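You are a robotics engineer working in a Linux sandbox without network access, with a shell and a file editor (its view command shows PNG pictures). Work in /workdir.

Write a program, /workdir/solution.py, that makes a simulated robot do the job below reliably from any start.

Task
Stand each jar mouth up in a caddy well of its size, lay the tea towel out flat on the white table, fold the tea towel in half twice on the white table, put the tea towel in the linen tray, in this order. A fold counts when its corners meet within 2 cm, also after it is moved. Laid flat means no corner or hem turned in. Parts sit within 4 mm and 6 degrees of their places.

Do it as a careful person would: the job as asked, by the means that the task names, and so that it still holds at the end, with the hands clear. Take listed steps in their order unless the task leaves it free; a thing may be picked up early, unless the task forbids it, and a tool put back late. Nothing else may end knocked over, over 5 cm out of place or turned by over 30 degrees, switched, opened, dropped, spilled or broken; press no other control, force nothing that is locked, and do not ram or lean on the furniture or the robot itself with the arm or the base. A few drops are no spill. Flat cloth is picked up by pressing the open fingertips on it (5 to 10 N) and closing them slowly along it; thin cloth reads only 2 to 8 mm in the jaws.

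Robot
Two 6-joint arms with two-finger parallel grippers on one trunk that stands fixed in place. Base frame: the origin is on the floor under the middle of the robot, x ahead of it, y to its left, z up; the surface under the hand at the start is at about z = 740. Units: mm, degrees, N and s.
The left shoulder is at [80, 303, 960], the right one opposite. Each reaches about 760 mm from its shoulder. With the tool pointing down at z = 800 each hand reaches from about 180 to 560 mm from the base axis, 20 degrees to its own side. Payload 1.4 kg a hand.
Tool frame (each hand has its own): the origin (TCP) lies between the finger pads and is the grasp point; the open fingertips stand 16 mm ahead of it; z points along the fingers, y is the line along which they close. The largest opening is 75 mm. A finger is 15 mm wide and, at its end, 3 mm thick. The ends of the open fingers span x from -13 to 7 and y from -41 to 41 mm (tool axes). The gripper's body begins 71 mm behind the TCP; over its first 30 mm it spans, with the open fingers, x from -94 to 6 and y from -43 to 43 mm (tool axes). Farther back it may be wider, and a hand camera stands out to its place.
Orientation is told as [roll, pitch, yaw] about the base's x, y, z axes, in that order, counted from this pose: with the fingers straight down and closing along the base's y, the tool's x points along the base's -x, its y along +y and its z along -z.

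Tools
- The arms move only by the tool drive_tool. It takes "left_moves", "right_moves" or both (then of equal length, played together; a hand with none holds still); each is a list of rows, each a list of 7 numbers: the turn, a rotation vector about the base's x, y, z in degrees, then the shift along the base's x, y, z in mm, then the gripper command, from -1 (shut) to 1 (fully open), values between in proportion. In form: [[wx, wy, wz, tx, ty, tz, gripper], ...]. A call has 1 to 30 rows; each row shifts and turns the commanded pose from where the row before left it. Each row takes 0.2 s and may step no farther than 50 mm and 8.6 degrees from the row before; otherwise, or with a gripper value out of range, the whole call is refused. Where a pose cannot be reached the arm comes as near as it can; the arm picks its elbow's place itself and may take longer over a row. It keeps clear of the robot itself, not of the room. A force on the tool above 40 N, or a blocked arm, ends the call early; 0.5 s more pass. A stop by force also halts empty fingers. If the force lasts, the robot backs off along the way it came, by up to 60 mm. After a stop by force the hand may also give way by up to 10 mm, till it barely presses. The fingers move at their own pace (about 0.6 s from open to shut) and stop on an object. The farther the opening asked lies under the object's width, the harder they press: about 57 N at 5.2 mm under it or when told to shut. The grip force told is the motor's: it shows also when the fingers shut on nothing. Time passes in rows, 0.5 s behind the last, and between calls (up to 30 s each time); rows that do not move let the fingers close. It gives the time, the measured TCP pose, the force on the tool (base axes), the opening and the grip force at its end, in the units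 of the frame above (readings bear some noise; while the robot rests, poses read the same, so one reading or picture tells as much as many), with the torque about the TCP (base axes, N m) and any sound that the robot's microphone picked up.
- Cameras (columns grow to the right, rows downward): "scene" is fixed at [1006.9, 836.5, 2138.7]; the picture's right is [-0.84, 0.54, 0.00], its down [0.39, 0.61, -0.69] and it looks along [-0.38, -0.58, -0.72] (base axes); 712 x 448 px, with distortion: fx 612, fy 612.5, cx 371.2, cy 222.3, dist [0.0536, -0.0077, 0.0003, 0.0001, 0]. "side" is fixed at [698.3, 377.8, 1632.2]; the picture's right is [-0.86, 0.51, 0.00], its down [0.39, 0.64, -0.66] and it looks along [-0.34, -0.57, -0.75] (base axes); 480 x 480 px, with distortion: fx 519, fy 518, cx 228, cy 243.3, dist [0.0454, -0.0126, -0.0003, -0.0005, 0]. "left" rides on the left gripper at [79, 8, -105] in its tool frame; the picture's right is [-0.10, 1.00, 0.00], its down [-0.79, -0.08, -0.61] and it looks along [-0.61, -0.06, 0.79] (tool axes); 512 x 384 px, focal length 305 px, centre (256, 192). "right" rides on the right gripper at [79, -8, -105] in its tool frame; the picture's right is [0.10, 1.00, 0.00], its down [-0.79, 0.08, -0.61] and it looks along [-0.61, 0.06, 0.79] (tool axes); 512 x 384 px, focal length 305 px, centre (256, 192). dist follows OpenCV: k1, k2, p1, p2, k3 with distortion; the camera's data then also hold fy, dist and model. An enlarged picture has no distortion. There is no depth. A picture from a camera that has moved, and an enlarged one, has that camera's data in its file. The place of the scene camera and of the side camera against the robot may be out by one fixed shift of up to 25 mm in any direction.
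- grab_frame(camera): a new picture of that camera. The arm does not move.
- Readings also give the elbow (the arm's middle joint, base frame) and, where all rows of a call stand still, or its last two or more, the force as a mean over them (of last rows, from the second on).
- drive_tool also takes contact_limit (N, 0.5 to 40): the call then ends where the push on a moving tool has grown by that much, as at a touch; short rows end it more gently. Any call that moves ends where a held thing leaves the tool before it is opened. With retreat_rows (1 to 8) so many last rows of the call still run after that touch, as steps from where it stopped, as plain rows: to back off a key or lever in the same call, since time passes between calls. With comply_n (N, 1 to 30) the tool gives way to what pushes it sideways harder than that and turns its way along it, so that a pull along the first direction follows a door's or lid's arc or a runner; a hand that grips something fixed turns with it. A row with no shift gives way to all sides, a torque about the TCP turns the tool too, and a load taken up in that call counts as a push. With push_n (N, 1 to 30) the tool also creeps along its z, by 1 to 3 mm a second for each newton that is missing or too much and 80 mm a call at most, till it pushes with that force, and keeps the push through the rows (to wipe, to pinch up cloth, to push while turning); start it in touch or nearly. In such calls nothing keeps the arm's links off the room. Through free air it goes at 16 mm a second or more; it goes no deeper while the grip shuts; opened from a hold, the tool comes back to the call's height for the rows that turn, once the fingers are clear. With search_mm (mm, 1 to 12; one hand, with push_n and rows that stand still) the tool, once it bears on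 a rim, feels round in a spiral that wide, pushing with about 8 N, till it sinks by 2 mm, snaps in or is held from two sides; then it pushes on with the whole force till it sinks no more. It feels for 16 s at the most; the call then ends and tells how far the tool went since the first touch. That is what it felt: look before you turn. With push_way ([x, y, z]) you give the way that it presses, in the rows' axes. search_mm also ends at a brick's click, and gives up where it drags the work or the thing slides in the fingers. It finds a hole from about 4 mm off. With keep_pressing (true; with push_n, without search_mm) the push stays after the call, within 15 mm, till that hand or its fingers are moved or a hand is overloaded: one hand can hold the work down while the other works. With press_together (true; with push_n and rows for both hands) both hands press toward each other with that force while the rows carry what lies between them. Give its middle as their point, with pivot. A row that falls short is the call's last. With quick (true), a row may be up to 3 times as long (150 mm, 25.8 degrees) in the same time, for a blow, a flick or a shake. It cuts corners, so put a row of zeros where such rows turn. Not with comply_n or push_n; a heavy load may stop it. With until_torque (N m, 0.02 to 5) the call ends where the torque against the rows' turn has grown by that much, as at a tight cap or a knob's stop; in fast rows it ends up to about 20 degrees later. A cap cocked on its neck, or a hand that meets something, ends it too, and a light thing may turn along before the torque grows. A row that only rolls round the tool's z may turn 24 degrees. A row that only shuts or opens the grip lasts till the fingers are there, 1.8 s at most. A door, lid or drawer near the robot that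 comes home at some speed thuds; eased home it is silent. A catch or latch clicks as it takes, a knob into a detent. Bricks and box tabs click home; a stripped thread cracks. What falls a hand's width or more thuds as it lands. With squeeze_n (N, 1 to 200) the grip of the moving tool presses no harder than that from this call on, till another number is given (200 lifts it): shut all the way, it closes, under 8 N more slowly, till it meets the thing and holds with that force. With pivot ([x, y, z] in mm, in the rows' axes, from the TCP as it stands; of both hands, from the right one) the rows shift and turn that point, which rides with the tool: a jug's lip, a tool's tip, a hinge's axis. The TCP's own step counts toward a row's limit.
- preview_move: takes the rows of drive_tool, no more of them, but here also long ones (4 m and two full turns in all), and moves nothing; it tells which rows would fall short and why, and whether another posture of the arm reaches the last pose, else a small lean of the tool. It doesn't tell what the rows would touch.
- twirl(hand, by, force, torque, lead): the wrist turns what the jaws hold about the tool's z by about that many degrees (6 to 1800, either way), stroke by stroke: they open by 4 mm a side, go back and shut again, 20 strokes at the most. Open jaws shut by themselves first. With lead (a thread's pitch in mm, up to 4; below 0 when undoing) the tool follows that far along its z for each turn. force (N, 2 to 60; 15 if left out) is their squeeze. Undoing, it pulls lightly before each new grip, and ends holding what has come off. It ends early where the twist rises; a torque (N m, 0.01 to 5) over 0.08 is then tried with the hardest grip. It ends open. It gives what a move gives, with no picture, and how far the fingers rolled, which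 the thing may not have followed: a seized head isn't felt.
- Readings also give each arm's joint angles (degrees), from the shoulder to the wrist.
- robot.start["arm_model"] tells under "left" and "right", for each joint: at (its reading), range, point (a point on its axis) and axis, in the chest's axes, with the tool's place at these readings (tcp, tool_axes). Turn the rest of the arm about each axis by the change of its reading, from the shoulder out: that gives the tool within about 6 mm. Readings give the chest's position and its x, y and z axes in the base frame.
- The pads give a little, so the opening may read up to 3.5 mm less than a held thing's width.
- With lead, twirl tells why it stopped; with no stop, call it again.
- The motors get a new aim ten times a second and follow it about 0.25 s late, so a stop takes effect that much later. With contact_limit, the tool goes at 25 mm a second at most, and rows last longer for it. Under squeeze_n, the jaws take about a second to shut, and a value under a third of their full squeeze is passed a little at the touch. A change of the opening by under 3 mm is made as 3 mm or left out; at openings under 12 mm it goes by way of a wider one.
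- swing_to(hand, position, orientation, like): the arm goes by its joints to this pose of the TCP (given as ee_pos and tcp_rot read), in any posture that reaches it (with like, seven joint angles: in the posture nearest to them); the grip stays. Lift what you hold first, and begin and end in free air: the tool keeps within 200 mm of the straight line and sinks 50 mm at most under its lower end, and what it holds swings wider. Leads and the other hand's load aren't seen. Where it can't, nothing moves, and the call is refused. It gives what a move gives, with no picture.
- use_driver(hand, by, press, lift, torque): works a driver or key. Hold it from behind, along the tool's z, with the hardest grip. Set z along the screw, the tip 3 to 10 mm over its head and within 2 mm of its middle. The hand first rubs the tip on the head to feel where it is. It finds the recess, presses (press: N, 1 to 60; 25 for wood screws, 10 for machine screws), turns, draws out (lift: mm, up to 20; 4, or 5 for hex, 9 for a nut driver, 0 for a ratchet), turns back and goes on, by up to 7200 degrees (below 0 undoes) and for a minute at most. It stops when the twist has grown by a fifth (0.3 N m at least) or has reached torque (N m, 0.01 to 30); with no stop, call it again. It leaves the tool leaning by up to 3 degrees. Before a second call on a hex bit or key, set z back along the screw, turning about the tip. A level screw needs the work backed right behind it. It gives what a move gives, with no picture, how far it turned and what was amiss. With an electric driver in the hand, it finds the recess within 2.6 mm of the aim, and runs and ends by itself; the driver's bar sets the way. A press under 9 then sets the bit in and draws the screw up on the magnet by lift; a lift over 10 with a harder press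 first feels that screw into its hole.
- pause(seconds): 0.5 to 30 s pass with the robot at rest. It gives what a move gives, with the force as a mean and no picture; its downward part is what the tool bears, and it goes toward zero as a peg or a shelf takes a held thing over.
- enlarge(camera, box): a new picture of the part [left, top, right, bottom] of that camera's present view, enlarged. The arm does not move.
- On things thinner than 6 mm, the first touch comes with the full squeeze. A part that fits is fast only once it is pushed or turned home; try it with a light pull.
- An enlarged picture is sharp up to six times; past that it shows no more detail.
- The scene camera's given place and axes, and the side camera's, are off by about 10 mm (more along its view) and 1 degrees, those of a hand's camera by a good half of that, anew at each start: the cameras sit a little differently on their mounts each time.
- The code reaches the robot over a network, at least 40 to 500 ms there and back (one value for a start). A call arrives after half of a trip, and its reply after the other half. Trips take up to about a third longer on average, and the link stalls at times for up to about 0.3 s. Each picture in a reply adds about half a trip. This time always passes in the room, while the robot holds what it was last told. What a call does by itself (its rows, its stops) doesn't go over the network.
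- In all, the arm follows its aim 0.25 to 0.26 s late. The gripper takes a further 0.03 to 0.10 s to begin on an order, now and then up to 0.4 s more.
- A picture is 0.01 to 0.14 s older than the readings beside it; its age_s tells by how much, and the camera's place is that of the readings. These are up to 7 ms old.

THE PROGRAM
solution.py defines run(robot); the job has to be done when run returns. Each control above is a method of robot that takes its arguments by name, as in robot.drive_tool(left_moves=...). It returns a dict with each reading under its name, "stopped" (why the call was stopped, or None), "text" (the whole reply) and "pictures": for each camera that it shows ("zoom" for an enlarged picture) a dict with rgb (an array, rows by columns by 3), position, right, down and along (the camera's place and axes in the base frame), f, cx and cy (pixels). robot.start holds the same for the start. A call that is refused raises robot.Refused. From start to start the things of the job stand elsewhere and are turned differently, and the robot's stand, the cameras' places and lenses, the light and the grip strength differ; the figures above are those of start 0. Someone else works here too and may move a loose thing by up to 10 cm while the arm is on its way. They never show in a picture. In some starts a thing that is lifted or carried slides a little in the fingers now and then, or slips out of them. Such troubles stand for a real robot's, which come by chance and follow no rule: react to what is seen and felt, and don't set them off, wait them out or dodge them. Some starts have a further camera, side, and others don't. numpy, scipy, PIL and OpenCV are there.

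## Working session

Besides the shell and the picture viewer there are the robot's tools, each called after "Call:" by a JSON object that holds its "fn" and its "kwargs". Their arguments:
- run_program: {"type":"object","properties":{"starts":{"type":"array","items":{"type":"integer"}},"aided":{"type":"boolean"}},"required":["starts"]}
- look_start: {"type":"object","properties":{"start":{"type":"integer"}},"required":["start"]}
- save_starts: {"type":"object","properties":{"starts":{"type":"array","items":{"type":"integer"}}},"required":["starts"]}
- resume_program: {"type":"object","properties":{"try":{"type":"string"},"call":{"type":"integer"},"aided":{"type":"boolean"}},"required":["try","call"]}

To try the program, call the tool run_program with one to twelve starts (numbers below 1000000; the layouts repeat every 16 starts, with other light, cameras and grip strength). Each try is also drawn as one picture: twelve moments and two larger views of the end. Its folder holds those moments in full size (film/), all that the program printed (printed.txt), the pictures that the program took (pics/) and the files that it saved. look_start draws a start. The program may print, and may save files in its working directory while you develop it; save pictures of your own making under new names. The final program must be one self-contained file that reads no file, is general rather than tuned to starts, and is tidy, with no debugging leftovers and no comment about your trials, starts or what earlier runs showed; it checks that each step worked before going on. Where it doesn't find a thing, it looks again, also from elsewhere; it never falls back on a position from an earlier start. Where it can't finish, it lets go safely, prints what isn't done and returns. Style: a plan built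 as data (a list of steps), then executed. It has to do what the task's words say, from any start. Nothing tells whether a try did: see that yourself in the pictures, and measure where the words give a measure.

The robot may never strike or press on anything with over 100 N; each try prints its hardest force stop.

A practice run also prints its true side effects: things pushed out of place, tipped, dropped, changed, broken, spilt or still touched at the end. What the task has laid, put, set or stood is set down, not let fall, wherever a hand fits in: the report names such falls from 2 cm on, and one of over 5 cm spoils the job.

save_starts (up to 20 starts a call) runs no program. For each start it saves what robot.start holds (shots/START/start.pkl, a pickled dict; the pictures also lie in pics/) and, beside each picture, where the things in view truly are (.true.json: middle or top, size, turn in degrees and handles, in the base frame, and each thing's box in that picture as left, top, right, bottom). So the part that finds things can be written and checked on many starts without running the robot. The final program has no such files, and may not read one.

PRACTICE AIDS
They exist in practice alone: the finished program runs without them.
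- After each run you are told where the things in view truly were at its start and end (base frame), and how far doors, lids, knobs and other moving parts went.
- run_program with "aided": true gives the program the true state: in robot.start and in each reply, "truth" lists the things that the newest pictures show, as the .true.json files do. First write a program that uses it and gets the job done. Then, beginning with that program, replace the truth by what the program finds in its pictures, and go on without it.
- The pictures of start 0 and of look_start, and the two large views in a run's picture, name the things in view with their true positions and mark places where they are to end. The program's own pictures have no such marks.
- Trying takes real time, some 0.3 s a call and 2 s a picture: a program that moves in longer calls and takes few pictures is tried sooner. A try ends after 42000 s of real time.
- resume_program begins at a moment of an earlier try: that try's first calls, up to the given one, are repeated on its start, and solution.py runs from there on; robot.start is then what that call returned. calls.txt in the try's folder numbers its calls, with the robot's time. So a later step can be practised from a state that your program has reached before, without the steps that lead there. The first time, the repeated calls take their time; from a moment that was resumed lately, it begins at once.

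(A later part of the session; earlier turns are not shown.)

```bash
cd /workdir; cat src/74_towel_steps.py src/80_plan.py
```

```text
# -------------------------------------------------------------- spreading, folding and putting away

GRIP_ALONG, GRIP_INWARD, CREASE_ROLL, SLIDE_LAG = 31.0, 13.0, 3.0, 7 * DEG


def reach_cost(room, arm, points):
    """Roughly how awkward it is for a hand to work at some points."""
    radius = norm((points - arm.base)[..., :2])
    free = [room.free_space(at_height(points, z)) - needed for z, needed in ((TABLE_Z + 50, 25), (TRUNK_BOTTOM + 25, 35))]
    return 3 * np.exp(-np.min([*free, (625 - radius) / 3, (radius - 190) / 2], axis=0).clip(min=-200) / 15)


def working_cost(room, arms, points, hook=None):
    """Roughly how awkward it is for one or two hands to work at their points at the same time."""
    cost = sum(reach_cost(room, arm, spots) for arm, spots in zip(arms, points))
    if len(arms) == 2:
        forearms = ([(spots + share * (arm.base - spots))[..., :2] for share in (0, 0.22, 0.45)]
                    for arm, spots in zip(arms, points))
        cost += 3 * np.exp((140 - np.min([norm(a - b) for a, b in itertools.product(*forearms)], axis=0)) / 35)
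        line, middle = points[0] - points[1], (points[0] + points[1]) / 2
        best_line = np.pi / 2 - 0.7 * bearing(middle)
        if hook is not None:
            best_line += 30 * DEG * arms[hook].side
            cost += 3 * np.exp((60 - room.free_space(middle + 265 * unit(points[hook] - middle) + 110 * UP)) / 15)
        cost += (wrap(bearing(line) - best_line, np.pi) * 600 / (norm(line) + 1)) ** 2
    return cost


def towing_cost(room, edges, ways):
    """How far from straight the way into the tray is for an edge of the towel that faces some way."""
    ahead = at_height(room.tray.middle - edges, 0.0)
    bends = wrap(bearing(ahead) - bearing(ways)), wrap(bearing(ahead) - bearing(room.tray.axes[:, 1]), np.pi)
    return 8 * np.square(bends).sum(axis=0) + norm(ahead) / 300


def best_places(room, outline, facing, cost_of, count=5):
    """Poses (cost, middle, axes) for a shape on the table: clear of all else, and little turned.

    The outline is given in the shape's own axes, which now have the heading `facing`. `cost_of`
    is handed a function that places such points in all poses, and gives the further cost of each.
    """
    middles, axes = table_points(room.table, 20), turn_about(2, np.arange(0, 360, 10) * DEG)
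    middles = middles[room.open_table(middles) > 70]

    def placed(points):
        return middles[:, None, None] + at_height(points, 0.0) @ np.swapaxes(axes, 1, 2)

    costs = 3 * np.exp((12 - room.open_table(placed(outline)).min(axis=-1)) / 15)
    costs += 1.5 * wrap(bearing(axes[..., 0]) - facing) ** 2 + cost_of(placed)
    for _ in range(count if len(middles) else 0):
        spot, turn = np.unravel_index(costs.argmin(), costs.shape)
        yield costs[spot, turn], middles[spot], axes[turn]
        costs[np.outer(norm(middles - middles[spot]) < 50, axes[:, :, 0] @ axes[turn, :, 0] > 0.9)] = np.inf


def laying_track(start, end, way, hang, kind):
    """Lifts cloth that hangs this far clear of the table, halts there, then trails it down taut along `way`."""
    heights = [hang + 20, hang - 6, *kind.drop + (hang - kind.drop) * np.array([0.78, 0.45, 0.04, 0])]
    descent = end - np.outer([1, 0.94, 0.6, 0.32, 0.1, 0], (hang + kind.drag) * way) + np.outer(heights, UP)
    rise = np.array([[0, 0], [0.02, 0.12], [0.22, 0.45], [0.58, 0.8], [1, 1]])
    return np.vstack([start + (descent[0] - start) * rise[:, [0, 0, 1]], descent])


def round_shoulder(arm, track):
    """The track with its rise bent round an arm's shoulder, and the angle by which the arm swivels."""
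    ends, track = at_height(track[[0, TOP]] - arm.base, 0.0), track.copy()
    swivels, radii = (np.interp([0.28, 0.62], (0, 1), values) for values in (bearing(ends), norm(ends)))
    track[2:TOP] = at_height(arm.base + heading(swivels) * np.maximum(radii, 390)[:, None], track[2:TOP, 2] + 30)
    return track, np.diff(bearing(ends))[0]


def laying_pulls(arms, grips, outwards, along, track, way, span=None):
    """The pulls that take a held line along a track and turn it across `way`, and a cost for crossed arms."""
    track, swivel = round_shoulder(arms[0], track) if len(arms) == 1 else (track, 0.0)
    places, turn = (grips - grips.mean(axis=0)) @ along, swivel + wrap(bearing(left_of(way)) - bearing(along) - swivel)
    parted = places * span / np.ptp(places) if span else places
    turns, is_past_top = np.interp(np.arange(len(track)), [1, TOP], [0, turn]), np.arange(len(track)) > TOP
    line = heading(bearing(along) + turns)
    pulls = [Pull(arm, track + line * np.where(is_past_top, late, early)[:, None], bearing(outward) + turns,
                  (12 if span else 28) * way + 6 * np.sign(late) * line[-1] + 11 * UP)
             for arm, outward, early, late in zip(arms, outwards, places, parted)]
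    return pulls, np.exp(5 * (line @ unit(arms[0].base - arms[-1].base)).max())


def lays(station, grips, outwards, along, size, kind, span=None, hook=None):
    """Ways to pinch the towel at some points, lift it and lay it on the table with the held line leading.

    The cloth comes to lie left of that line, which runs `along`, and is expected to have this size,
    along the line and across it. With a `span`, two hands pull it taut and part by that much at most.
    """
    room, front, options = station.room, size[1] / 2, []
    is_fold = kind in (FIRST_FOLD_PINCH, SECOND_FOLD_PINCH)
    hang = np.hypot(size[1], size[0] / 2 * (len(grips) == 1)) - (18 if is_fold else GRIP_INWARD)
    ahead, behind = max(0.3 * kind.drag, 0), max(0.7 * kind.drag, -60)
    outline = rectangle_outline((front + (ahead + behind) / 2, size[0] / 2), 0, 40, None, 0).points + [(ahead - behind) / 2, 0, 0]

    def cost_of(arms, placed):
        stops = np.array([front, -front, front - hang - kind.drag])
        sides = np.linspace(-0.5, 0.5, len(arms)) * (span or np.ptp(grips @ along))
        cost = working_cost(room, arms, [placed([(x, y) for x in stops]) for y in sides], hook).sum(axis=-1)
        ends = placed([(front - 15, 0), (15 - front, 0)])
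        if kind is SECOND_FOLD_PINCH:
            cost += towing_cost(room, ends[..., 0, :], ends[..., 0, :] - ends[..., 1, :])
        elif kind is not FIRST_FOLD_PINCH and (size[0] > size[1] or len(arms) == 1):
            cost += 2 * working_cost(room, station.arms, [ends, ends[..., ::-1, :]]).min(axis=-1)
        return cost

    for arms in itertools.permutations(station.arms, len(grips)):
        for placing, middle, axes in best_places(room, outline, bearing(along) - np.pi / 2, partial(cost_of, arms)):
            way = axes[:, 0]
            track = laying_track(grips.mean(axis=0), middle + (front - 18) * way, way, hang, kind)
            pulls, crossing = laying_pulls(arms, grips, outwards, along, track, way, span)
            options.append((working_cost(room, arms, grips, hook) + placing + crossing, pulls, kind, bool(span)))
    return options


def corner_grip(towel, end, along, inward):
    """Where to pinch the corner from which a hem runs `along`."""
    x, y = np.array([along, inward]) @ (towel.points - end).T
    across = y[(abs(x - GRIP_ALONG) < 8) & (y > -25)].min(initial=25) + GRIP_INWARD
    return end + across * inward + along * (x[(abs(y - across) < 6) & (x > -25)].min(initial=25) + GRIP_ALONG)


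def hem_spreads(station, towel, start, end, kind):
    along = unit(end - start)
    grips = np.array([corner_grip(towel, point, way * along, left_of(along)) for point, way in ((start, 1), (end, -1))])
    size = (TOWEL_LENGTH, TOWEL_WIDTH) if norm(end - start) > TOWEL_WIDTH + 15 else (TOWEL_WIDTH, TOWEL_LENGTH)
    return lays(station, grips, (-along, along), unit(grips[1] - grips[0]), size, kind, size[0] - 2 * GRIP_ALONG + 25)


def tip_spreads(station, towel, tips, kind):
    """Ways to stretch the towel between two of its tips or, by one tip, to bring it within reach of both hands."""
    outwards = np.array([unit(tip - towel.points[norm(towel.points - tip) < 70].mean(axis=0)) for tip in tips])
    grips = tips - (GRIP_ALONG + 5) * outwards
    if len(tips) == 1:
        return lays(station, grips, outwards, left_of(outwards[0]), (TOWEL_WIDTH / 2, TOWEL_LENGTH), kind)
    return [option for order in ([0, 1], [1, 0]) for option in lays(
        station, grips[order], outwards[order], unit(grips[order[1]] - grips[order[0]]),
        (TOWEL_LENGTH + 50, TOWEL_WIDTH), kind, TOWEL_LENGTH + 45)]


def spreads(station, towel, held, peeling=False):
    """Lists of ways to open the towel, the most promising first; none takes it just where it was last held."""
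    def is_new(*points):
        return any(norm(held - point).min(initial=1e3) > 75 for point in points)

    for drag, hem in itertools.product((CORNER_PINCH.drag, 20, -70), sorted(towel.hems(), key=lambda hem: hem.flaw)):
        if hem.alignment > 0.28 and 220 < norm(hem.end - hem.start) < 1.05 * TOWEL_LENGTH and is_new(hem.start, hem.end):
            yield hem_spreads(station, towel, hem.start, hem.end, replace(PEELING_PINCH if peeling else CORNER_PINCH, drag=drag))
    pairs = sorted(itertools.combinations(towel.tips(), 2), key=lambda pair: -norm(pair[0] - pair[1]))
    for tips in [pair for pair in pairs if is_new(*pair)][:3] + [[tip] for tip in towel.tips()]:
        yield tip_spreads(station, towel, np.array(tips), PEELING_PINCH if peeling else TIP_PINCH)


def folds(station, towel, kind):
    """Ways to halve the towel's length: lifted by its middle line and pulled taut, it hangs and lies down folded."""
    options, sides = [], side_lengths(towel.corners)
    for side in np.argsort(sides)[:2]:
        first, second, third, fourth = np.roll(towel.corners, -side, axis=0)
        start, end = (first + fourth) / 2, (second + third) / 2
        along = unit(end - start)
        grips = np.array([start + 18 * along, end - 18 * along]) + CREASE_ROLL * left_of(along)
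        options += lays(station, grips, [left_of(along)] * 2, along, (sides[side], sides[side - 1] / 2), kind, sides[side] - 36 + 22)
    return options


def slides(station, towel, open_side=None):
    """Ways to slide and turn the towel to where both hands can take it by the line that halves its length."""
    room, options, sides = station.room, [], np.roll(towel.corners, -1, axis=0) - towel.corners
    middle, facing, shares = towel.corners.mean(axis=0), bearing(max(sides, key=norm)), np.linspace(0, 1, 6)
    half = np.array([norm(sides).max(), norm(sides).min()]) / 2
    outline = rectangle_outline(half, 0, 40, None, 0).points

    def cost_of(placed):
        ends = placed([(0, half[1] - 18), (0, 18 - half[1])])
        hook = None if open_side is None else int(open_side @ left_of(heading(facing)) < 0)
        return 4 * np.min([working_cost(room, arms, np.moveaxis(ends, -2, 0), hook)
                           for arms in itertools.permutations(station.arms)], axis=0)

    for placing, goal, axes in best_places(room, outline, facing, cost_of, 10):
        turn = wrap(bearing(axes[:, 0]) - facing)
        turns, middles = shares * (turn + np.clip(turn, -SLIDE_LAG, SLIDE_LAG)), middle + np.outer(shares, goal - middle)
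        swept = middles[:, None] + outline @ np.swapaxes(turn_about(2, facing + turns), 1, 2)
        placing += 3 * np.exp(-room.open_table(swept).min() / 10)
        for angle in np.arange(0, 360, 15) * DEG:
            radius = ((half - 25) / (abs(heading(angle - facing)[:2]) + 1e-6)).min()
            spokes = heading(angle + turns) * (radius + 5 * (shares > 0))[:, None]
            tracks = [middles + spokes, middles - spokes]
            pulls = [Pull(arm, track, bearing(spokes[0]) + np.pi / 2 + 0.5 * (turns + turns.mean()), 10 * UP)
                     for arm, track in zip(station.arms, tracks)]
            crossing = np.exp(-5 * unit(spokes)[:, 1].min())
            options.append((placing + crossing + working_cost(room, station.arms, tracks).max(), pulls, RESTING_TOUCH))
    return sorted(options, key=lambda option: option[0])[:60]


def stowings(station, towel, closed_side):
    """Ways to tow the folded towel over the rim into the tray, by the middle of the crease on one side."""
    room, options = station.room, []
    middles = (towel.corners + np.roll(towel.corners, -1, axis=0)) / 2
    edge = middles[(unit(middles - towel.middle) @ closed_side).argmax()]
    outward, half = unit(edge - middles.mean(axis=0)), norm(edge - middles.mean(axis=0))
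    grip = edge - GRIP_ALONG * outward + (room.tray.outside(edge) < 0) * (TRAY_FLOOR - TABLE_Z) * UP
    shares, heights = [0, 0.04, 0.11, 0.27, 0.46, 0.64, 0.79, 0.91, 1], [0, 12, 30, 47, 47, 46, 40, 30, TOWING_PINCH.drop]
    for arm, quarter in itertools.product(station.arms, range(4)):
        way = heading(room.tray.place[2] + quarter * np.pi / 2)
        end = at_height(room.tray.middle, TRAY_FLOOR) + (half - GRIP_ALONG + 10) * way
        curve = CubicHermiteSpline([0, 1], [grip, end], norm(end - grip) * np.array([outward, way]))
        turn = wrap(bearing(way) - bearing(outward))
        headings = bearing(outward) + np.interp(shares, [0.05, 0.7], [0, turn])
        pull = Pull(arm, curve(shares) + np.outer(heights, UP), headings, 5 * way + 10 * UP)
        cost = reach_cost(room, arm, pull.track[[0, -1]]).sum() + 8 * turn ** 2 + 4 * (quarter % 2 == 0)
        options.append((cost, [pull], TOWING_PINCH))
    return options


@dataclass
class Shape:
    """The least and the greatest short and long sides of an oblong, and how ragged it may be."""
    least: tuple
    most: tuple
    raggedness: float

    def fits(self, towel):
        return (towel.sides > self.least).all() and (towel.sides < self.most).all() and towel.raggedness < self.raggedness


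FLAT = Shape((299, 377), (325, 404), 16)
HALVED = Shape((175, 295), (203, 325), 18)
QUARTERED = Shape((125, 165), (175, 215), 22)


class TowelWork:
    """The steps with the towel. After each haul it is looked at anew."""

    def __init__(self, station):
        self.station, self.held, self.leading_side = station, np.zeros((0, 3)), None

    @cached_property
    def towel(self):
        return see_towel(self.station, self.station.room.towel)

    def haul(self, choices):
        """Carries out the best haul from the first list of ways that has a feasible one."""
        station, towel = self.station, self.towel
        haul = next(filter(None, (best_haul(station, options) for options in choices)), None)
        del self.towel
        if not haul:
            raise Trouble("the tea towel is out of reach")
        self.held, station.room.towel = np.zeros((0, 3)), table_points(station.room.table)[:, :2]
        try:
            haul.run(towel)
        except Trouble:
            station.let_go()
            return
        self.held = at_height([pull.track[-1] for pull in haul.pulls], TABLE_Z)
        self.leading_side = unit(at_height(sum(pull.sweep for pull in haul.pulls), 0.0))
        near = np.vstack([np.linspace(pull.track[TOP + 2:], haul.pulls[0].track[TOP + 2:], 6) for pull in haul.pulls])
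        station.room.towel = surroundings(near, 45)[:, :2]

    def spread(self):
        best_area = self.towel.area if len(self.held) else 0.0
        for _ in range(10):
            if FLAT.fits(self.towel):
                return
            peeling = self.towel.area < min(1.05 * best_area, 0.7 * TOWEL_AREA)
            best_area = 0.0 if peeling else self.towel.area
            self.haul(spreads(self.station, self.towel, self.held, peeling))
        if not FLAT.fits(self.towel):
            raise Trouble("the tea towel does not come to lie flat")

    def fold(self, kind, before, after):
        """Folds the towel; where it lies too awkwardly for that, it is laid out anew first."""
        station = self.station
        for _ in range(4):
            if before.fits(self.towel):
                self.haul(itertools.chain([folds(station, self.towel, kind)], spreads(station, self.towel, self.held)))
        if not after.fits(self.towel):
            raise Trouble("the corners of the fold do not meet")

    def stow(self):
        station, room = self.station, self.station.room
        for _ in range(4):
            locate_tray(station, station.overlook(station.arms, room.tray.middle + square_steps(240, 60)))
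            self.haul([stowings(station, self.towel, self.leading_side)])
            locate_tray(station, self.towel.views)
            if not QUARTERED.fits(self.towel):
                raise Trouble("the folds have come apart")
            if room.tray.outside(self.towel.outline).max() < 0:
                return
        raise Trouble("the tea towel does not lie within the tray")


# ---------------------------------------------------------------------------------------- the plan

@dataclass
class Step:
    """A part of the job. If it fails and has tries left, the work goes on `back` steps before it."""
    aim: str
    action: Callable
    tries: int = 1
    back: int = 0


def make_plan(station):
    towel = TowelWork(station)
    return [
        Step("find the things on the table", partial(survey, station), tries=3),
        Step("stand the jars in the caddy", partial(stand_jars, station)),
        Step("lay the tea towel out flat", towel.spread, tries=2),
        Step("fold the tea towel in half", partial(towel.fold, FIRST_FOLD_PINCH, FLAT, HALVED), tries=4, back=1),
        Step("fold the tea towel in half again", partial(towel.fold, SECOND_FOLD_PINCH, HALVED, QUARTERED), tries=3, back=2),
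        Step("put the tea towel in the linen tray", towel.stow, tries=3, back=3),
        Step("take the hands clear", station.park, tries=2),
    ]


def run(robot):
    station = Station(robot)
    plan, done = make_plan(station), 0
    while done < len(plan):
        step = plan[done]
        try:
            step.action()
            done += 1
        except (Trouble, ValueError, IndexError, cv2.error) as trouble:
            step.tries -= 1
            with suppress(Trouble):
                station.let_go()
                station.park()
            if not step.tries:
                print(f"Not done: {'; '.join(step.aim for step in plan[done:-1] or plan[-1:])} ({trouble}).")
                return
            done -= step.back
```

Call:
{"fn": "resume_program", "kwargs": {"try": "026_start1", "call": 325, "aided": true}}

```text
start 1: the program ran to its end; ended at 818 s after 58 calls; force stops 0; side effects: none; picture: runs/045_start1/film.png
truly, at the start (base frame, mm): jar caddy middle [563.0, 397.0, 757.0], turned -108.0 degrees; small washed jar middle [315.0, 358.0, 773.0], turned 122.0 degrees; small washed jar middle [332.0, 94.0, 773.0], turned -70.0 degrees; large washed jar middle [498.0, 188.0, 787.0], turned 0.0 degrees; large washed jar middle [415.0, 139.0, 787.0], turned -31.0 degrees; tea towel middle [500.0, -30.0, 761.0], its own corners [[495.0, -18.0, 745.0], [471.0, -165.0, 755.0], [515.0, -67.0, 799.0], [549.0, 115.0, 741.0]], 24% lying open; white table top [542.0, -35.0, 740.0], turned 90.0 degrees; tray top [442.0, -355.0, 744.0], turned -90.0 degrees; linen tray middle [442.0, -355.0, 752.0], turned -90.0 degrees
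truly, at the end (base frame, mm): jar caddy middle [559.0, 400.0, 757.0], turned -108.0 degrees; small washed jar middle [512.0, 415.0, 783.0], turned 52.0 degrees; small washed jar middle [453.0, 433.0, 783.0], turned -5.0 degrees; large washed jar middle [581.0, 392.0, 797.0], turned 5.0 degrees; large washed jar middle [655.0, 369.0, 797.0], turned -1.0 degrees; tea towel middle [554.0, 83.0, 750.0], its own corners [[440.0, 130.0, 741.0], [477.0, 62.0, 742.0], [465.0, -9.0, 745.0], [471.0, 97.0, 741.0]], 30% lying open; white table top [542.0, -35.0, 740.0], turned 90.0 degrees; tray top [442.0, -355.0, 744.0], turned -90.0 degrees; linen tray middle [442.0, -355.0, 752.0], turned -90.0 degrees; pipe lamp leaflet middle [537.0, -250.0, 543.0], turned -90.0 degrees
```

```bash
cd /workdir; dev/r.sh; cat dev/kit.py dev/kit2.py
```

```text
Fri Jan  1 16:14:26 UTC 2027
runs/045_start1/
[0 0s] c1.3 gap74 r [ 441 -127]>[ 565 -136] l [462 145]>[565 164]
[7 701s] pinched [[0 0 6] [-5 3 3]] [[639 154 7] [282 173 1] [266 -135 1] [623 -159 2]] [356 357 313 307 471 475] 0.91 763.0 [2.7 16.8 2.7 21.8]
[12 716s] fold1 [[392 167 1] [386 166 2] [390 -142 2] [399 -149 1]] [6 11 316 308 309 315] 0.49 757.0 [41.7 0.1 41.7 0.0]
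[12 716s] slide c2.5 gap43 l [554 129]>[422 200] r [ 419 -104]>[544 -52]
[18 736s] slid [[309 89 1] [306 83 2] [552 -96 3] [558 -96 1]] [6 6 310 304 305 309] 0.51 756.0 [13.7 0.1 13.7 0.2]
[18 736s] open side 235.83662274943288
[18 736s] c8.1 gap40 r [437 22]>[570 -36] l [525 136]>[636 117] [[[ 0.38 0.82 -0.43] 
 [ 0.52 0.56 -0.65]] [[ 0 -0 -1. ] 
 [ 0.31 0.02 -0.95]]]
[18 736s] spot [428. 19. 740]
[18 736s] ruck c0.4 gap999 r [427 19]>[427 19]
[24 756s] pressed [-0.3 0.5 -0.2] [[309 89 1] [306 83 2] [551 -96 3] [558 -96 1]] [6 7 310 303 304 309] 0.51 756.0 [13.7 0.1 74.5 0.1]
[25 759s] rucked [0.8 0.4 0.2] [[316 76 1] [314 69 2] [539 -93 3] [545 -94 1]] [7 6 285 277 280 282] 0.49 761.0 [13.7 0.1 51.5 0.0]
[27 762s] left [[316 76 1] [314 69 2] [539 -93 3] [545 -94 1]] [7 6 285 277 280 282] 0.49 761.0 [13.7 0.0 51.5 0.0]
[32 777s] outside [0.6 0.2 1.2] camera 1
[34 779s] inside [ 1.8 -0.5 1. ] [-3. -2. 3] [[314 80 1] [312 73 2] [552 -94 3] [558 -95 1]] [7 6 300 292 295 297] 0.5 759.0 [71.8 0.0 36.3 0.1]
[36 781s] hooked [[314 81 1] [315 71 1] [551 -94 2] [558 -95 2]] [10 7 301 288 294 294] 0.5 763.0 [71.8 0.0 2.0 59.9]
[45 794s] closed [-5.6 5.8 10.6] [[316 89 1] [317 80 1] [564 -71 3] [572 -72 2]] [9 8 302 289 295 296] 0.46 770.0 [2.7 60.1 2.0 60.0]
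[47 800s] top [[326 142 1] [300 101 54] [328 63 59] [364 117 1]] [71 86 46 46 98 84] 0.14 934.0 [2.7 60.5 2.0 60.3]
[49 804s] touch [[337 167 1] [395 108 1] [389 34 5] [392 112 14]] [83 78 79 74 143 13] 0.19 872.0 [2.7 59.9 2.0 60.0]
[51 808s] laid [[-0 3 -1] [-1 -1 3]] [[438 136 1] [476 69 2] [466 -2 5] [468 104 1]] [77 106 44 71 141 35] 0.28 776.0 [2.7 60.4 2.0 60.3]
[54 812s] unhooked [[438 136 1] [476 68 2] [466 -2 4] [468 104 1]] [78 106 44 70 141 36] 0.28 776.0 [2.7 59.9 13.7 0.1]
[56 818s] released [[441 139 1] [479 71 2] [468 0 5] [472 106 1]] [77 106 45 72 141 35] 0.3 771.0 [71.8 0.0 13.7 0.2]
[56 818s] way/side [[-51.0 40.0] [16.0 0.0] [42.0 -67.0] [-7.0 27.0]]
[58 818s] END maxrss 282
FILM=[]
def film(st,around,cams,label='',name='film1.png',cols=5):
    for c in cams:
        v=st.look(st.cameras[c.strip('!')]) if c.endswith('!') else st.look(st.cameras[c],around)
        im=np.zeros((234,312,3),np.uint8)
        if v:
            x=v.rgb[0:255,86:426] if c.endswith('!') else v.rgb; x=(255*(v.rgb[85:220,166:346]/255.)**.65).astype(np.uint8) if c.endswith('!!') else x; k=min(312/x.shape[1],234/x.shape[0]); x=cv2.resize(x,None,fx=k,fy=k,interpolation=cv2.INTER_AREA if k<1 else cv2.INTER_CUBIC)[:234,:312]; im[:x.shape[0],:x.shape[1]]=x[...,::-1]
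        cv2.putText(im,f'{label} {c}',(3,14),0,.5,(0,0,220),1); FILM.append(im)
    r=FILM+[0*FILM[0]]*(-len(FILM)%cols); cv2.imwrite(name,np.vstack([np.hstack(r[i:i+cols]) for i in range(0,len(r),cols)]))
def tell(st,label,*a):
    c=towel_truth(st,SPY); d=norm(c[:,None]-c); say(label,*a,(c-[0,0,740]).round().astype(int).tolist(),[int(d[i,j]) for i,j in ((0,1),(3,2),(0,3),(1,2),(0,2),(1,3))],SPY.known['tea towel'].get('lies_open'),SPY.known['tea towel'].get('top_z'),[(a.width,a.grip_force) for a in st.arms]); return c
def close(h,force,ramp=(1,.8,.6,.4,0,0),arms=None):
    arms=arms or list(h.paths); h.press(arms,force); aims={}; say('pressed',[(a.tip.round(),a.force.round()) for a in arms])
    for p in h.pulls:
        a=p.arm; line=at_height(a.pose[1][:,1],0.0); inward=-h.kind.lead*line*(line@heading(p.outward[0]))
        aims[a]=a.aim+np.outer(np.minimum(1,.3+1.2*(1-np.array(ramp))),a.shift_tip(a.joints,inward)-a.joints)
    h.rig.send({a:aims[a] for a in arms},h.kind.opening*np.array(ramp))
def probe(st,arm,spot,outward,kind,force,label,ramp=(1,.8,.6,.4,0,0),lift=40):
    track=spot+np.outer([0,lift/2,lift,10],UP); h=Haul(st,[Pull(arm,track,np.full(4,outward),10*UP)],kind); say(label,'cost',round(h.cost,1))
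    arm.opening=kind.opening; st.travel(arm,h.paths[arm][0],rest=2); other=st.rig.other(arm).name; around=surroundings(spot,70,40)
    close(h,force,ramp); tell(st,'closed',arm.tip.round()); film(st,around,[arm.name+'!',other],label+' shut')
    try: h.rig.follow({arm:h.paths[arm][SUBSTEPS+2:3*SUBSTEPS+1]},.3,rest=2)
    except Slip: say('SLIP')
    tell(st,'lifted',arm.tip.round()); film(st,around,[arm.name+'!',other,'scene'],label+' up')
    return h
SLOW=np.append(np.linspace(1,.33,8),[0,0])
def do(st,h,force,label,ramp=SLOW,cam='scene'):
    say(label,'cost',round(h.cost,1),round(min(h.mutual_gap,999))); me=h.pulls[0].arm.name+'!'
    st.park(*[a for a in st.arms if a not in h.paths] or [h.pulls[1].arm])
    for a,p in h.paths.items(): a.opening=h.kind.opening; st.travel(a,p[0],rest=2)
    mid=lambda k:np.mean([p.track[k] for p in h.pulls],0)
    close(h,force,ramp); tell(st,'closed',[(p.arm.tip-p.track[0]).round() for p in h.pulls]); film(st,surroundings(mid(0),130),[cam],label+' shut')
    top=(TOP+1)*SUBSTEPS; h.advance(SUBSTEPS+2,top); tell(st,'top'); film(st,surroundings(at_height(mid(TOP),TABLE_Z),100,170),[cam],'top')
    h.advance(top,-2*SUBSTEPS-1); h.rig.settle({a:p[-2*SUBSTEPS-1] for a,p in h.paths.items()},within=6,tries=1); tell(st,'laid'); end=surroundings(at_height(mid(-3),TABLE_Z),125); film(st,end,[cam],'laid')
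    h.release(); c=tell(st,'released'); film(st,end,[me,cam],'free'); return c
def long_track(start,end,way,height,run,drop):
    top=end-run*way+height*UP; rise=np.array([[0.02,0.12],[0.22,0.45],[0.58,0.8],[1,1],[1,1]])
    d=np.array([[.75*run,.8*height],[.5*run,.57*height],[.28*run,.35*height],[25,drop+14],[0,drop]])
    return np.vstack([start,start+(top-start)*rise[:,[0,0,1]],end+d@[-way,UP]])
def to_tray(st,R,crease,way,force=8,high=48,inset=30):
    kind=Pinch(54,27,6,4,16); spot=crease-inset*way
    w=heading(st.room.tray.place[2]+np.pi/2); w*=np.sign(w@way); end=at_height(st.room.tray.middle,TRAY_FLOOR)+(80-inset)*w
    pre=at_height(end,TABLE_Z)-100*w; k=np.array([0,.05,.15,.4,.7,1])[:,None]
    track=np.vstack([spot+k*(pre-spot)+np.outer([0,12,30,high,high,high],UP),end+np.array([[60,high-8],[25,30],[0,kind.drop]])@[-w,UP]])
    h=Haul(st,[Pull(R,track,np.interp(np.arange(len(track)),[1,5],[0,wrap(bearing(w)-bearing(way))])+bearing(way),5*w+10*UP)],kind); do(st,h,force,'tray')
def corners(st): return at_height(towel_truth(st,SPY),TABLE_Z)
def go(st,h):
    assert h.cost<1e3,h.cost
    try:
        for a,p in h.paths.items(): a.opening=h.kind.opening; st.travel(a,p[0],rest=2)
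    except Trouble:
        st.park()
        for a,p in h.paths.items(): st.travel(a,p[0],rest=2)
def drag(st,moves,force=2.5,opening=20):
    """moves: {arm:(spot,shift)}"""
    kind=Pinch(opening,0,0.3,8,0); rig=st.rig
    h=Haul(st,[Pull(a,s+np.outer([0,.5,1],d),np.full(3,np.pi/2),10*UP) for a,(s,d) in moves.items()],kind); go(st,h)
    h.press(list(moves),force); goals={a:a.tip+d for a,(s,d) in moves.items()}; tell(st,'pressed',[a.force.round() for a in moves])
    for k in range(7):
        errs={a:at_height(g-a.tip,0.) for a,g in goals.items()}; say('  left',[e[:2].round(1) for e in errs.values()],[round(a.tip[2]-740,1) for a in errs],[a.force[2] for a in errs])
        aims={}
        for a,e in errs.items():
            if norm(e)>1.8:
                dq=a.shift_tip(a.joints,e)-a.joints; aims[a]=a.aim+np.outer([.4,.8,1,1],dq)
        if not aims or k==6: break
        rig.send(aims)
    rig.follow({a:[a.shift_tip(a.joints,z*UP) for z in (15,40,70)] for a in moves},speed=.4); tell(st,'dragged',[(d[:2]).round() for s,d in moves.values()])
def closeups(st,points,label):
    for p in points:
        a=st.arms[int(p[1]<0)]; vs=st.overlook([a],at_height(p,TABLE_Z)+square_steps(50,50),enlarged=True)
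        for v in vs:
            im=np.zeros((234,312,3),np.uint8); k=min(312/v.rgb.shape[1],234/v.rgb.shape[0]); x=cv2.resize(v.rgb,None,fx=k,fy=k,interpolation=cv2.INTER_AREA)[:234,:312]; im[:x.shape[0],:x.shape[1]]=x[...,::-1]; cv2.putText(im,label,(3,14),0,.5,(0,0,220),1); FILM.append(im)
    film(st,None,[])
def arc_track(start,end,rise,drop):
    t=np.array([0,12,35,62,90,118,142,163,180])*DEG
    return start+np.outer((1-np.cos(t))/2,end-start)+np.outer(rise*np.sin(t)+drop*t/np.pi,UP)
def over(st,h,label,cam='scene'):
    say(label,'cost',round(h.cost,1),round(min(h.mutual_gap,999))); me=h.pulls[0].arm.name+'!'
    idle=[a for a in st.arms if a not in h.paths]
    if idle: st.park(*idle)
    go(st,h); mid=lambda k:np.mean([p.track[k] for p in h.pulls],0); box=surroundings([mid(0),at_height(mid(-1),TABLE_Z)],90,70)
    h.pinch(); tell(st,'closed',[(p.arm.tip-p.track[0]).round() for p in h.pulls]); film(st,surroundings(mid(0),100),[me,cam],label+' shut')
    top=5*SUBSTEPS; h.advance(SUBSTEPS+2,top); tell(st,'top'); film(st,box,[me,cam],'top')
    h.advance(top,7*SUBSTEPS); film(st,box,[me,cam],'down')
    h.advance(7*SUBSTEPS,-2*SUBSTEPS-1); h.rig.settle({a:p[-2*SUBSTEPS-1] for a,p in h.paths.items()},within=2,tries=2); tell(st,'laid',[(p.arm.tip-p.track[-1]).round() for p in h.pulls]); film(st,box,[me,cam],'laid')
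    h.release(); tell(st,'released'); film(st,box,[me,cam],'free')
def first_fold(st,roll=14,force=7):
    globals()['CREASE_ROLL']=roll; FIRST_FOLD_PINCH.force=force
    tw=see_towel(st,st.room.towel); c0=corners(st); h=best_haul(st,folds(st,tw,FIRST_FOLD_PINCH)); say(show_haul(h))
    go(st,h); h.pinch(); tell(st,'pinched',[(p.arm.tip-p.track[0]).round() for p in h.pulls]); h.carry(); h.release(); tell(st,'fold1')
    way=unit(at_height(sum(p.sweep for p in h.pulls),0.)); return [int(k) for k in np.argsort(c0@way)[:2]],way
def align(st,tops,way,short=4):
    c=corners(st); mid=c.mean(0); moves={}
    for k in tops: moves[st.arms[int(c[k,1]<mid[1])]]=(c[k]+25*way+25*unit(mid-c[k]),c[k^1]+short*way-c[k])
    drag(st,moves)
def cants(st): return [(a.name[0],round(a.pose[1][2,1]/DEG,1),(a.tip-[0,0,740]).round(1),a.force.round(),a.width,a.grip_force) for a in st.arms if a.tip[2]<770]
def second_fold(st,way,shares,kind):
    c=corners(st); a,b=(c[0]+c[1])/2,(c[2]+c[3])/2; m=(a+b)/2; options=[]; u=left_of(unit(b-a)); u*=np.sign(u@way)
    for s in (1,-1):
        g=m+np.outer(shares[::s],u); options+=lays(st,g,[left_of(s*u)]*len(g),s*u,(190,155),kind)
    h=best_haul(st,options,5); say(show_haul(h)); return h
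def show_run(st,h,label,cam='scene',pinch=None):
    mes=[p.arm.name+'!' for p in h.pulls]; mid=lambda k:np.mean([p.track[k] for p in h.pulls],0)
    idle=[a for a in st.arms if a not in h.paths]
    if idle: st.park(*idle)
    go(st,h); h.press(list(h.paths),h.kind.force); say('pressed',cants(st)); (pinch or h.gather)(list(h.paths)); tell(st,'closed',cants(st)); film(st,surroundings(mid(0),130),mes,label+' shut')
    top=(TOP+1)*SUBSTEPS; h.advance(SUBSTEPS+2,top); h.stretching and h.stretch(top,top+SUBSTEPS); tell(st,'top'); film(st,surroundings(at_height(mid(TOP),TABLE_Z),100,170),['scene','side'],'top')
    h.advance(top+SUBSTEPS,top+2*SUBSTEPS+2); tell(st,'touch'); film(st,surroundings(at_height(mid(TOP+2),TABLE_Z),120,120),['side'],'touch')
    h.advance(top+2*SUBSTEPS+2,-2*SUBSTEPS-1); h.rig.settle({a:p[-2*SUBSTEPS-1] for a,p in h.paths.items()},within=6,tries=1); tell(st,'laid'); end=surroundings(at_height(mid(-3),TABLE_Z),125)
    h.release(); c=tell(st,'released'); film(st,end,mes+[cam],'free'); return c
def twist(st,mid,turn,shift=(0,0,0),force=6,opening=75):
    kind=Pinch(opening,0,12,8,0); k=np.linspace(0,1,5)
    h=best_haul(st,[(0,[Pull(a,mid+np.outer(k,shift),o+k*turn,10*UP)],kind) for a in st.arms for o in np.arange(4)*np.pi/4],8); say('twist',show_haul(h))
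    a=h.pulls[0].arm; st.park(st.rig.other(a)); go(st,h); h.press([a],force); p=h.paths[a]
    st.rig.follow({a:p[SUBSTEPS:-2*SUBSTEPS]},.5,press=force,rest=2,sliding=True); tell(st,'twisted',cants(st))
    st.rig.follow({a:p[-2*SUBSTEPS:]},.4); film(st,surroundings(mid,220),['scene','side'],'twisted')
def quad(P):
    import types; P=at_height(np.array(P),TABLE_Z)
    return types.SimpleNamespace(corners=P if np.cross(P[1]-P[0],P[2]-P[1])[2]>0 else P[::-1])
def true_halved(st):
    c=corners(st); a,b=(c[0]+c[1])/2,(c[2]+c[3])/2; u=left_of(unit(b-a)); m=truth_map(st,SPY)(SPY.known['tea towel']['centre']); u*=np.sign(u@(m-a))
    return quad([a,b,b+190*u,a+190*u])
def fold1(st):
    globals()['CREASE_ROLL']=2.5; FIRST_FOLD_PINCH.force=7
    h=best_haul(st,folds(st,quad(corners(st)),FIRST_FOLD_PINCH)); say(show_haul(h))
    go(st,h); h.pinch(); tell(st,'pinched',[(p.arm.tip-p.track[0]).round() for p in h.pulls]); h.carry(); h.release(); tell(st,'fold1')
def slide(st,tw):
    h=best_haul(st,slides(st,tw)); say('slide',show_haul(h)); h.approach=lambda t:go(st,h); h.run(None); tell(st,'slid',[(p.arm.tip-p.track[-1]).round() for p in h.pulls])
    film(st,surroundings(np.mean([p.track[-1] for p in h.pulls],0),220),['scene'],'slid')
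```

View /workdir/runs/045_start1/film1.png

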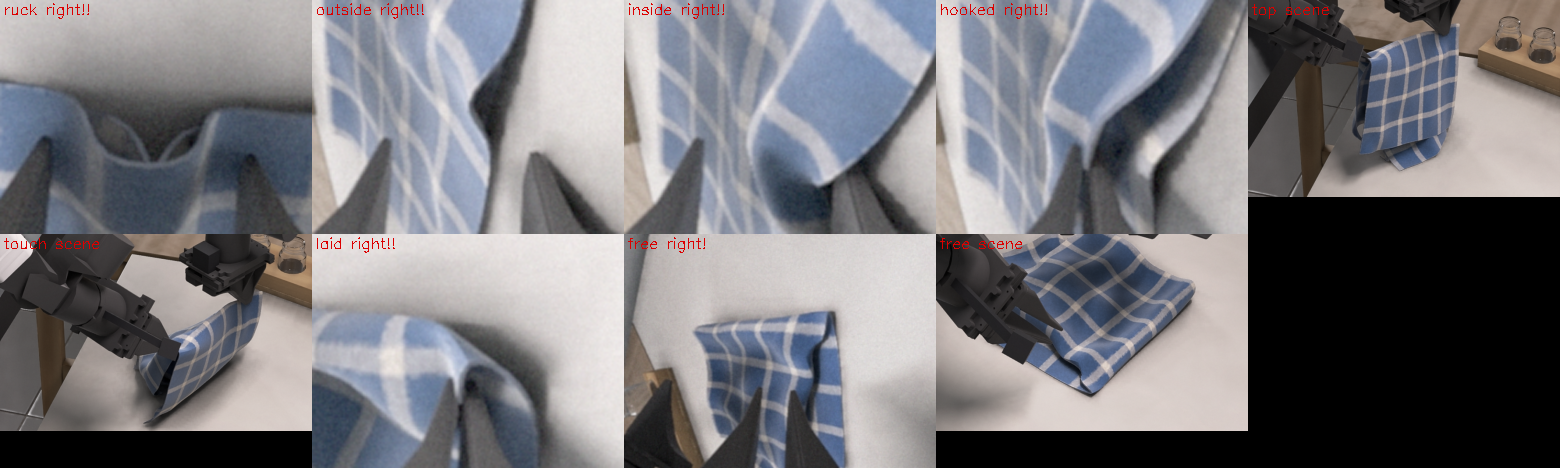

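```bash
cd /workdir
cat > /tmp/e.py <<'F'
import sys; sys.path.insert(0,'/workdir/dev'); from ed import *
sub('72_towel_haul.py',("np.outer(np.minimum(1.5 - 1.2 * openings / kind.opening, 1), inward)","np.outer(np.linspace(0.3, 1, len(openings)), inward)"))
F
python3 /tmp/e.py; cp dev/kit3.py dev/kit3_hook.txt
cat > dev/kit3.py <<'F'
OVER=Pinch(72,18,12,2.5,15,force=8,loop=36,easing=10,bulk=3)
def overs(st,tw,kind,margin=11,inset=20,short=26,rise=62,comb=45):
    sides=side_lengths(tw.corners); out=[]
    for side in np.argsort(sides)[:2]:
        a,b,c,d=np.roll(tw.corners,-side,axis=0); along=unit(b-a); u=left_of(along); s=margin+kind.opening/2+kind.lead
        starts=np.array([a+inset*along,b-inset*along])+s*u; ends=np.array([d+inset*along,c-inset*along])-(s+short)*u
        for arms in itertools.permutations(st.arms):
            pulls=[Pull(arm,arc_track(p,q,rise,kind.drop),np.full(9,bearing(-u)),comb*u+4*UP) for arm,p,q in zip(arms,starts,ends)]
            out.append((working_cost(st.room,arms,[p.track[[0,-1]] for p in pulls]).sum()+np.exp(5*along@unit(arms[0].base-arms[1].base)),pulls,kind))
    return out
def local(c,way): return ((c-c.mean(0))@np.array([way,left_of(way)]).T).round().astype(int).tolist()
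def over_run(st,h):
    rig=st.rig; arms=list(h.paths); mid=lambda k:np.mean([p.track[k] for p in h.pulls],0); both=[a.name+'!' for a in arms]; way=unit(at_height(h.pulls[0].sweep,0.)); box=surroundings([mid(0),at_height(mid(-1),TABLE_Z)],110,70)
    go(st,h); h.press(arms,h.kind.force); h.gather(arms); tell(st,'closed',[(p.arm.tip-p.track[0]).round() for p in h.pulls]); film(st,box,both+['scene'],'shut')
    last=-2*SUBSTEPS-1; h.advance(2*SUBSTEPS,5*SUBSTEPS,.4); tell(st,'top'); film(st,box,['scene'],'top')
    h.advance(5*SUBSTEPS,last,.4); rig.settle({a:p[last] for a,p in h.paths.items()},within=2.5,tries=2); tell(st,'laid',[(p.arm.tip-p.track[-1]).round() for p in h.pulls]); film(st,box,['scene'],'laid')
    rig.set_jaws(dict.fromkeys(arms,h.kind.opening)); tell(st,'open'); film(st,box,both,'open')
    rig.follow({a:p[-2*SUBSTEPS:] for a,p in h.paths.items()},speed=.3); c=tell(st,'released'); say('way/side',local(c,way)); film(st,box,both+['scene'],'free')
def slide_to(st,tw):
    h=best_haul(st,slides(st,tw)); say('slide',show_haul(h)); h.approach=lambda t:go(st,h); h.run(None); tell(st,'slid')
F
cat > dev/x_r.py <<'F'
def experiment(robot):
    st=restore(robot,'/workdir/runs/026_start1/t325.pk'); L,R=st.arms
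    f=FIRST_FOLD_PINCH; f.opening,f.drop=42,13
    fold1(st); slide_to(st,true_halved(st))
    h=best_haul(st,overs(st,true_halved(st),OVER)); say(show_haul(h))
    over_run(st,h)
F
A=5 dev/smoke.sh 12
```

```text
3068 lines
[0 0s r5 c6] c1.3 gap74 r [ 441 -126]>[ 565 -155] l [461 145]>[565 143]
[14 46s r8 c8] slide c2.7 gap56 l [557 134]>[332  -9] r [ 417 -106]>[ 598 -122]
[21 71s r11 c12] c2.6 gap50 l [353 106]>[507 120] r [366 -42]>[520 -29]
[48 113s r11 c12] END maxrss 293
3063 lines
```

Call:
{"fn": "resume_program", "kwargs": {"try": "026_start1", "call": 325, "aided": true}}

```text
start 1: the program ran to its end; ended at 783 s after 48 calls; force stops 0; side effects: none; picture: runs/046_start1/film.png
truly, at the start (base frame, mm): jar caddy middle [563.0, 397.0, 757.0], turned -108.0 degrees; small washed jar middle [315.0, 358.0, 773.0], turned 122.0 degrees; small washed jar middle [332.0, 94.0, 773.0], turned -70.0 degrees; large washed jar middle [498.0, 188.0, 787.0], turned 0.0 degrees; large washed jar middle [415.0, 139.0, 787.0], turned -31.0 degrees; tea towel middle [500.0, -30.0, 761.0], its own corners [[495.0, -18.0, 745.0], [471.0, -165.0, 755.0], [515.0, -67.0, 799.0], [549.0, 115.0, 741.0]], 24% lying open; white table top [542.0, -35.0, 740.0], turned 90.0 degrees; tray top [442.0, -355.0, 744.0], turned -90.0 degrees; linen tray middle [442.0, -355.0, 752.0], turned -90.0 degrees
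truly, at the end (base frame, mm): jar caddy middle [559.0, 400.0, 757.0], turned -108.0 degrees; small washed jar middle [512.0, 415.0, 783.0], turned 52.0 degrees; small washed jar middle [453.0, 433.0, 783.0], turned -5.0 degrees; large washed jar middle [581.0, 392.0, 797.0], turned 5.0 degrees; large washed jar middle [655.0, 369.0, 797.0], turned -1.0 degrees; tea towel middle [532.0, -68.0, 746.0], its own corners [[520.0, -168.0, 746.0], [535.0, -169.0, 759.0], [630.0, -145.0, 743.0], [634.0, -141.0, 741.0]], 26% lying open; white table top [542.0, -35.0, 740.0], turned 90.0 degrees; tray top [442.0, -355.0, 744.0], turned -90.0 degrees; linen tray middle [442.0, -355.0, 752.0], turned -90.0 degrees; pipe lamp leaflet middle [537.0, -250.0, 543.0], turned -90.0 degrees
```

```bash
cd /workdir; dev/r.sh
```

```text
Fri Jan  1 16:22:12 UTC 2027
runs/046_start1/
[0 0s] c1.3 gap74 r [ 441 -127]>[ 565 -136] l [462 145]>[565 164]
[9 703s] pinched [[ 2 -1 7] [-1 -0 3]] [[643 152 7] [286 176 1] [267 -134 1] [623 -162 2]] [357 356 314 309 471 476] 0.91 764.0 [2.7 13.8 2.7 12.6]
[14 720s] fold1 [[393 170 1] [385 169 1] [386 -139 2] [397 -145 1]] [8 12 315 308 309 314] 0.5 757.0 [41.7 0.1 41.7 0.1]
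[14 720s] slide c2.7 gap56 l [553 133]>[334 -9] r [ 416 -104]>[ 595 -123]
[21 740s] slid [[317 -156 1] [320 -165 1] [626 -153 3] [630 -147 1]] [9 8 314 306 309 311] 0.5 756.0 [13.7 0.1 13.7 0.1]
[21 740s] c2.6 gap30 l [377 11]>[531 16] r [ 382 -138]>[ 536 -133]
[32 765s] closed [[-8 1 21] [-3 5 23]] [[364 -152 1] [374 -159 22] [618 -142 3] [624 -136 1]] [23 8 260 246 254 252] 0.44 776.0 [2.7 60.1 3.9 59.5]
[36 770s] top [[443 -145 44] [454 -157 66] [621 -141 3] [627 -136 1]] [26 8 189 179 182 186] 0.31 825.0 [2.7 60.2 3.9 60.0]
[40 776s] laid [[ 0 -3 1] [-2 -1 -1]] [[516 -152 8] [529 -156 22] [623 -138 3] [627 -134 1]] [19 6 112 98 107 103] 0.24 775.0 [2.7 59.7 3.9 60.5]
[42 778s] open [[507 -157 5] [510 -164 13] [624 -138 2] [628 -134 1]] [11 5 123 117 119 122] 0.26 765.0 [71.8 0.1 71.4 0.0]
[45 782s] released [[525 -158 6] [540 -159 19] [634 -134 3] [638 -130 1]] [19 6 117 99 112 104] 0.26 766.0 [71.8 0.0 71.4 0.1]
[45 782s] way/side [[-60 -11] [-45 -12] [50 10] [55 14]]
[48 782s] END maxrss 282
```

View /workdir/view/a.png

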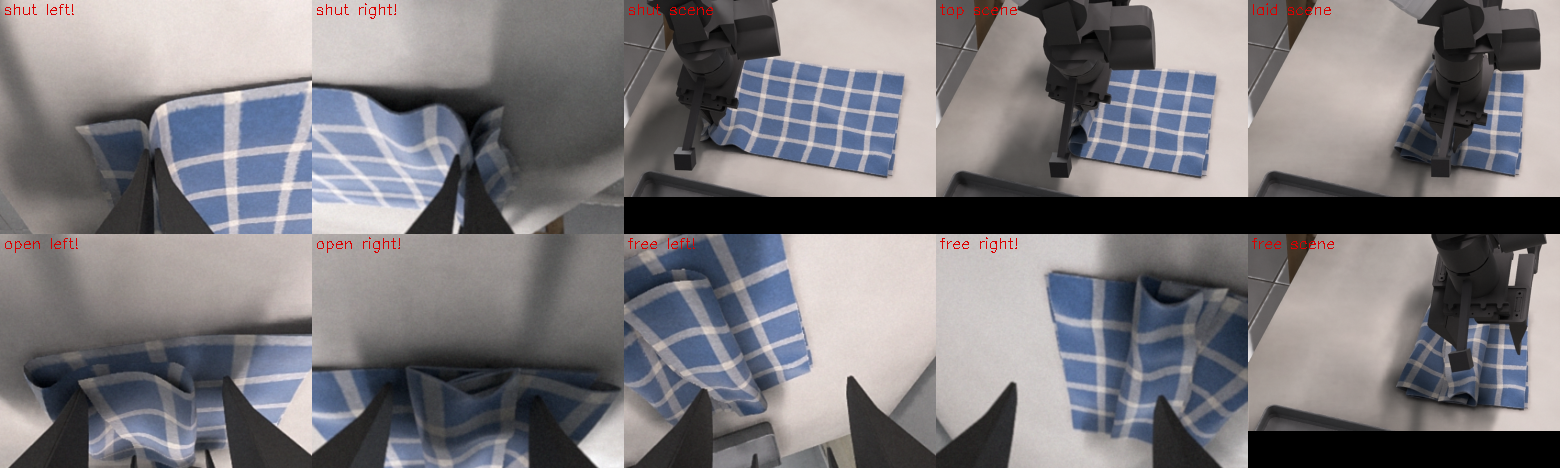

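```bash
cd /workdir
cat > /tmp/e.py <<'F'
import sys; sys.path.insert(0,'/workdir/dev'); from ed import *
s=open('/workdir/dev/kit3.py').read()
s=s.replace("OVER=Pinch(72,18,12,2.5,15,force=8,loop=36,easing=10,bulk=3)","OVER=Pinch(56,28,12,2.5,15,force=7)")
s=s.replace("def overs(st,tw,kind,margin=11,inset=20,short=26,rise=62,comb=45):","def overs(st,tw,kind,opn,s=38,insets=(25,14),short=8,rise=85,comb=8):")
s=s.replace("; s=margin+kind.opening/2+kind.lead","; i,j=insets[::1 if along@opn>0 else -1]").replace("a+inset*along,b-inset*along","a+i*along,b-j*along").replace("d+inset*along,c-inset*along","d+i*along,c-j*along")
s=s.replace("h.press(arms,h.kind.force); h.gather(arms); tell","h.pinch(); tell").replace("tell(st,'open'); film(st,box,both,'open')","tell(st,'open')")
s+='''
def open_side(st):
    c=corners(st); return unit(c.mean(0)-true_halved(st).corners.mean(0))
def flip_tip(st,s=36):
    c=corners(st); k=norm(c[:,None]-c).sum(1).argmax(); goal=np.delete(c,k,0).mean(0); u=unit(goal-c[k]); say('lag',norm(goal-c[k]).round())
    if norm(goal-c[k])<90: return
    kind=Pinch(54,27,3,3,17,force=5)
    h=best_haul(st,[(0,[Pull(a,arc_track(c[k]+s*u,goal-(s+8)*u,.35*norm(goal-c[k]),kind.drop),np.full(9,bearing(-u)),8*u+4*UP)],kind) for a in st.arms]); say(show_haul(h))
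    st.park(st.rig.other(h.pulls[0].arm)); over_run(st,h)
'''
open('/workdir/dev/kit3.py','w').write(s)
F
python3 /tmp/e.py
cat > dev/x_r.py <<'F'
def experiment(robot):
    st=restore(robot,'/workdir/runs/026_start1/t325.pk'); L,R=st.arms
    f=FIRST_FOLD_PINCH; f.opening,f.drop=42,13
    fold1(st); slide_to(st,true_halved(st))
    h=best_haul(st,overs(st,true_halved(st),OVER,open_side(st))); say(show_haul(h))
    over_run(st,h); st.park(); film(st,surroundings(corners(st),130),['scene','side'],'parked')
    flip_tip(st)
F
A=5 dev/smoke.sh 12
```

```text
3078 lines
[0 0s r6 c6] c1.3 gap74 r [ 441 -126]>[ 565 -155] l [461 145]>[565 143]
[14 46s r8 c9] slide c2.7 gap56 l [557 134]>[332  -9] r [ 417 -106]>[ 598 -122]
[21 71s r11 c11] c2.7 gap48 l [327  99]>[552 119] r [340 -50]>[565 -31]
[48 125s r11 c11] lag 338.0
[48 125s r11 c12] c0.9 gap999 r [ 613 -138]>[423  36]
[68 149s r11 c12] END maxrss 292
3073 lines
```

Call:
{"fn": "resume_program", "kwargs": {"try": "026_start1", "call": 325, "aided": true}}

```text
start 1: the program ran to its end; ended at 828 s after 65 calls; force stops 0; side effects: none; picture: runs/047_start1/film.png
truly, at the start (base frame, mm): jar caddy middle [563.0, 397.0, 757.0], turned -108.0 degrees; small washed jar middle [315.0, 358.0, 773.0], turned 122.0 degrees; small washed jar middle [332.0, 94.0, 773.0], turned -70.0 degrees; large washed jar middle [498.0, 188.0, 787.0], turned 0.0 degrees; large washed jar middle [415.0, 139.0, 787.0], turned -31.0 degrees; tea towel middle [500.0, -30.0, 761.0], its own corners [[495.0, -18.0, 745.0], [471.0, -165.0, 755.0], [515.0, -67.0, 799.0], [549.0, 115.0, 741.0]], 24% lying open; white table top [542.0, -35.0, 740.0], turned 90.0 degrees; tray top [442.0, -355.0, 744.0],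 turned -90.0 degrees; linen tray middle [442.0, -355.0, 752.0], turned -90.0 degrees
truly, at the end (base frame, mm): jar caddy middle [559.0, 400.0, 757.0], turned -108.0 degrees; small washed jar middle [512.0, 415.0, 783.0], turned 52.0 degrees; small washed jar middle [453.0, 433.0, 783.0], turned -5.0 degrees; large washed jar middle [581.0, 392.0, 797.0], turned 5.0 degrees; large washed jar middle [655.0, 369.0, 797.0], turned -1.0 degrees; tea towel middle [549.0, -71.0, 745.0], its own corners [[595.0, -170.0, 761.0], [613.0, -171.0, 752.0], [614.0, -163.0, 742.0], [618.0, -161.0, 741.0]], 26% lying open; white table top [542.0, -35.0, 740.0], turned 90.0 degrees; tray top [442.0, -355.0, 744.0], turned -90.0 degrees; linen tray middle [442.0, -355.0, 752.0], turned -90.0 degrees; pipe lamp leaflet middle [537.0, -250.0, 543.0], turned -90.0 degrees
```

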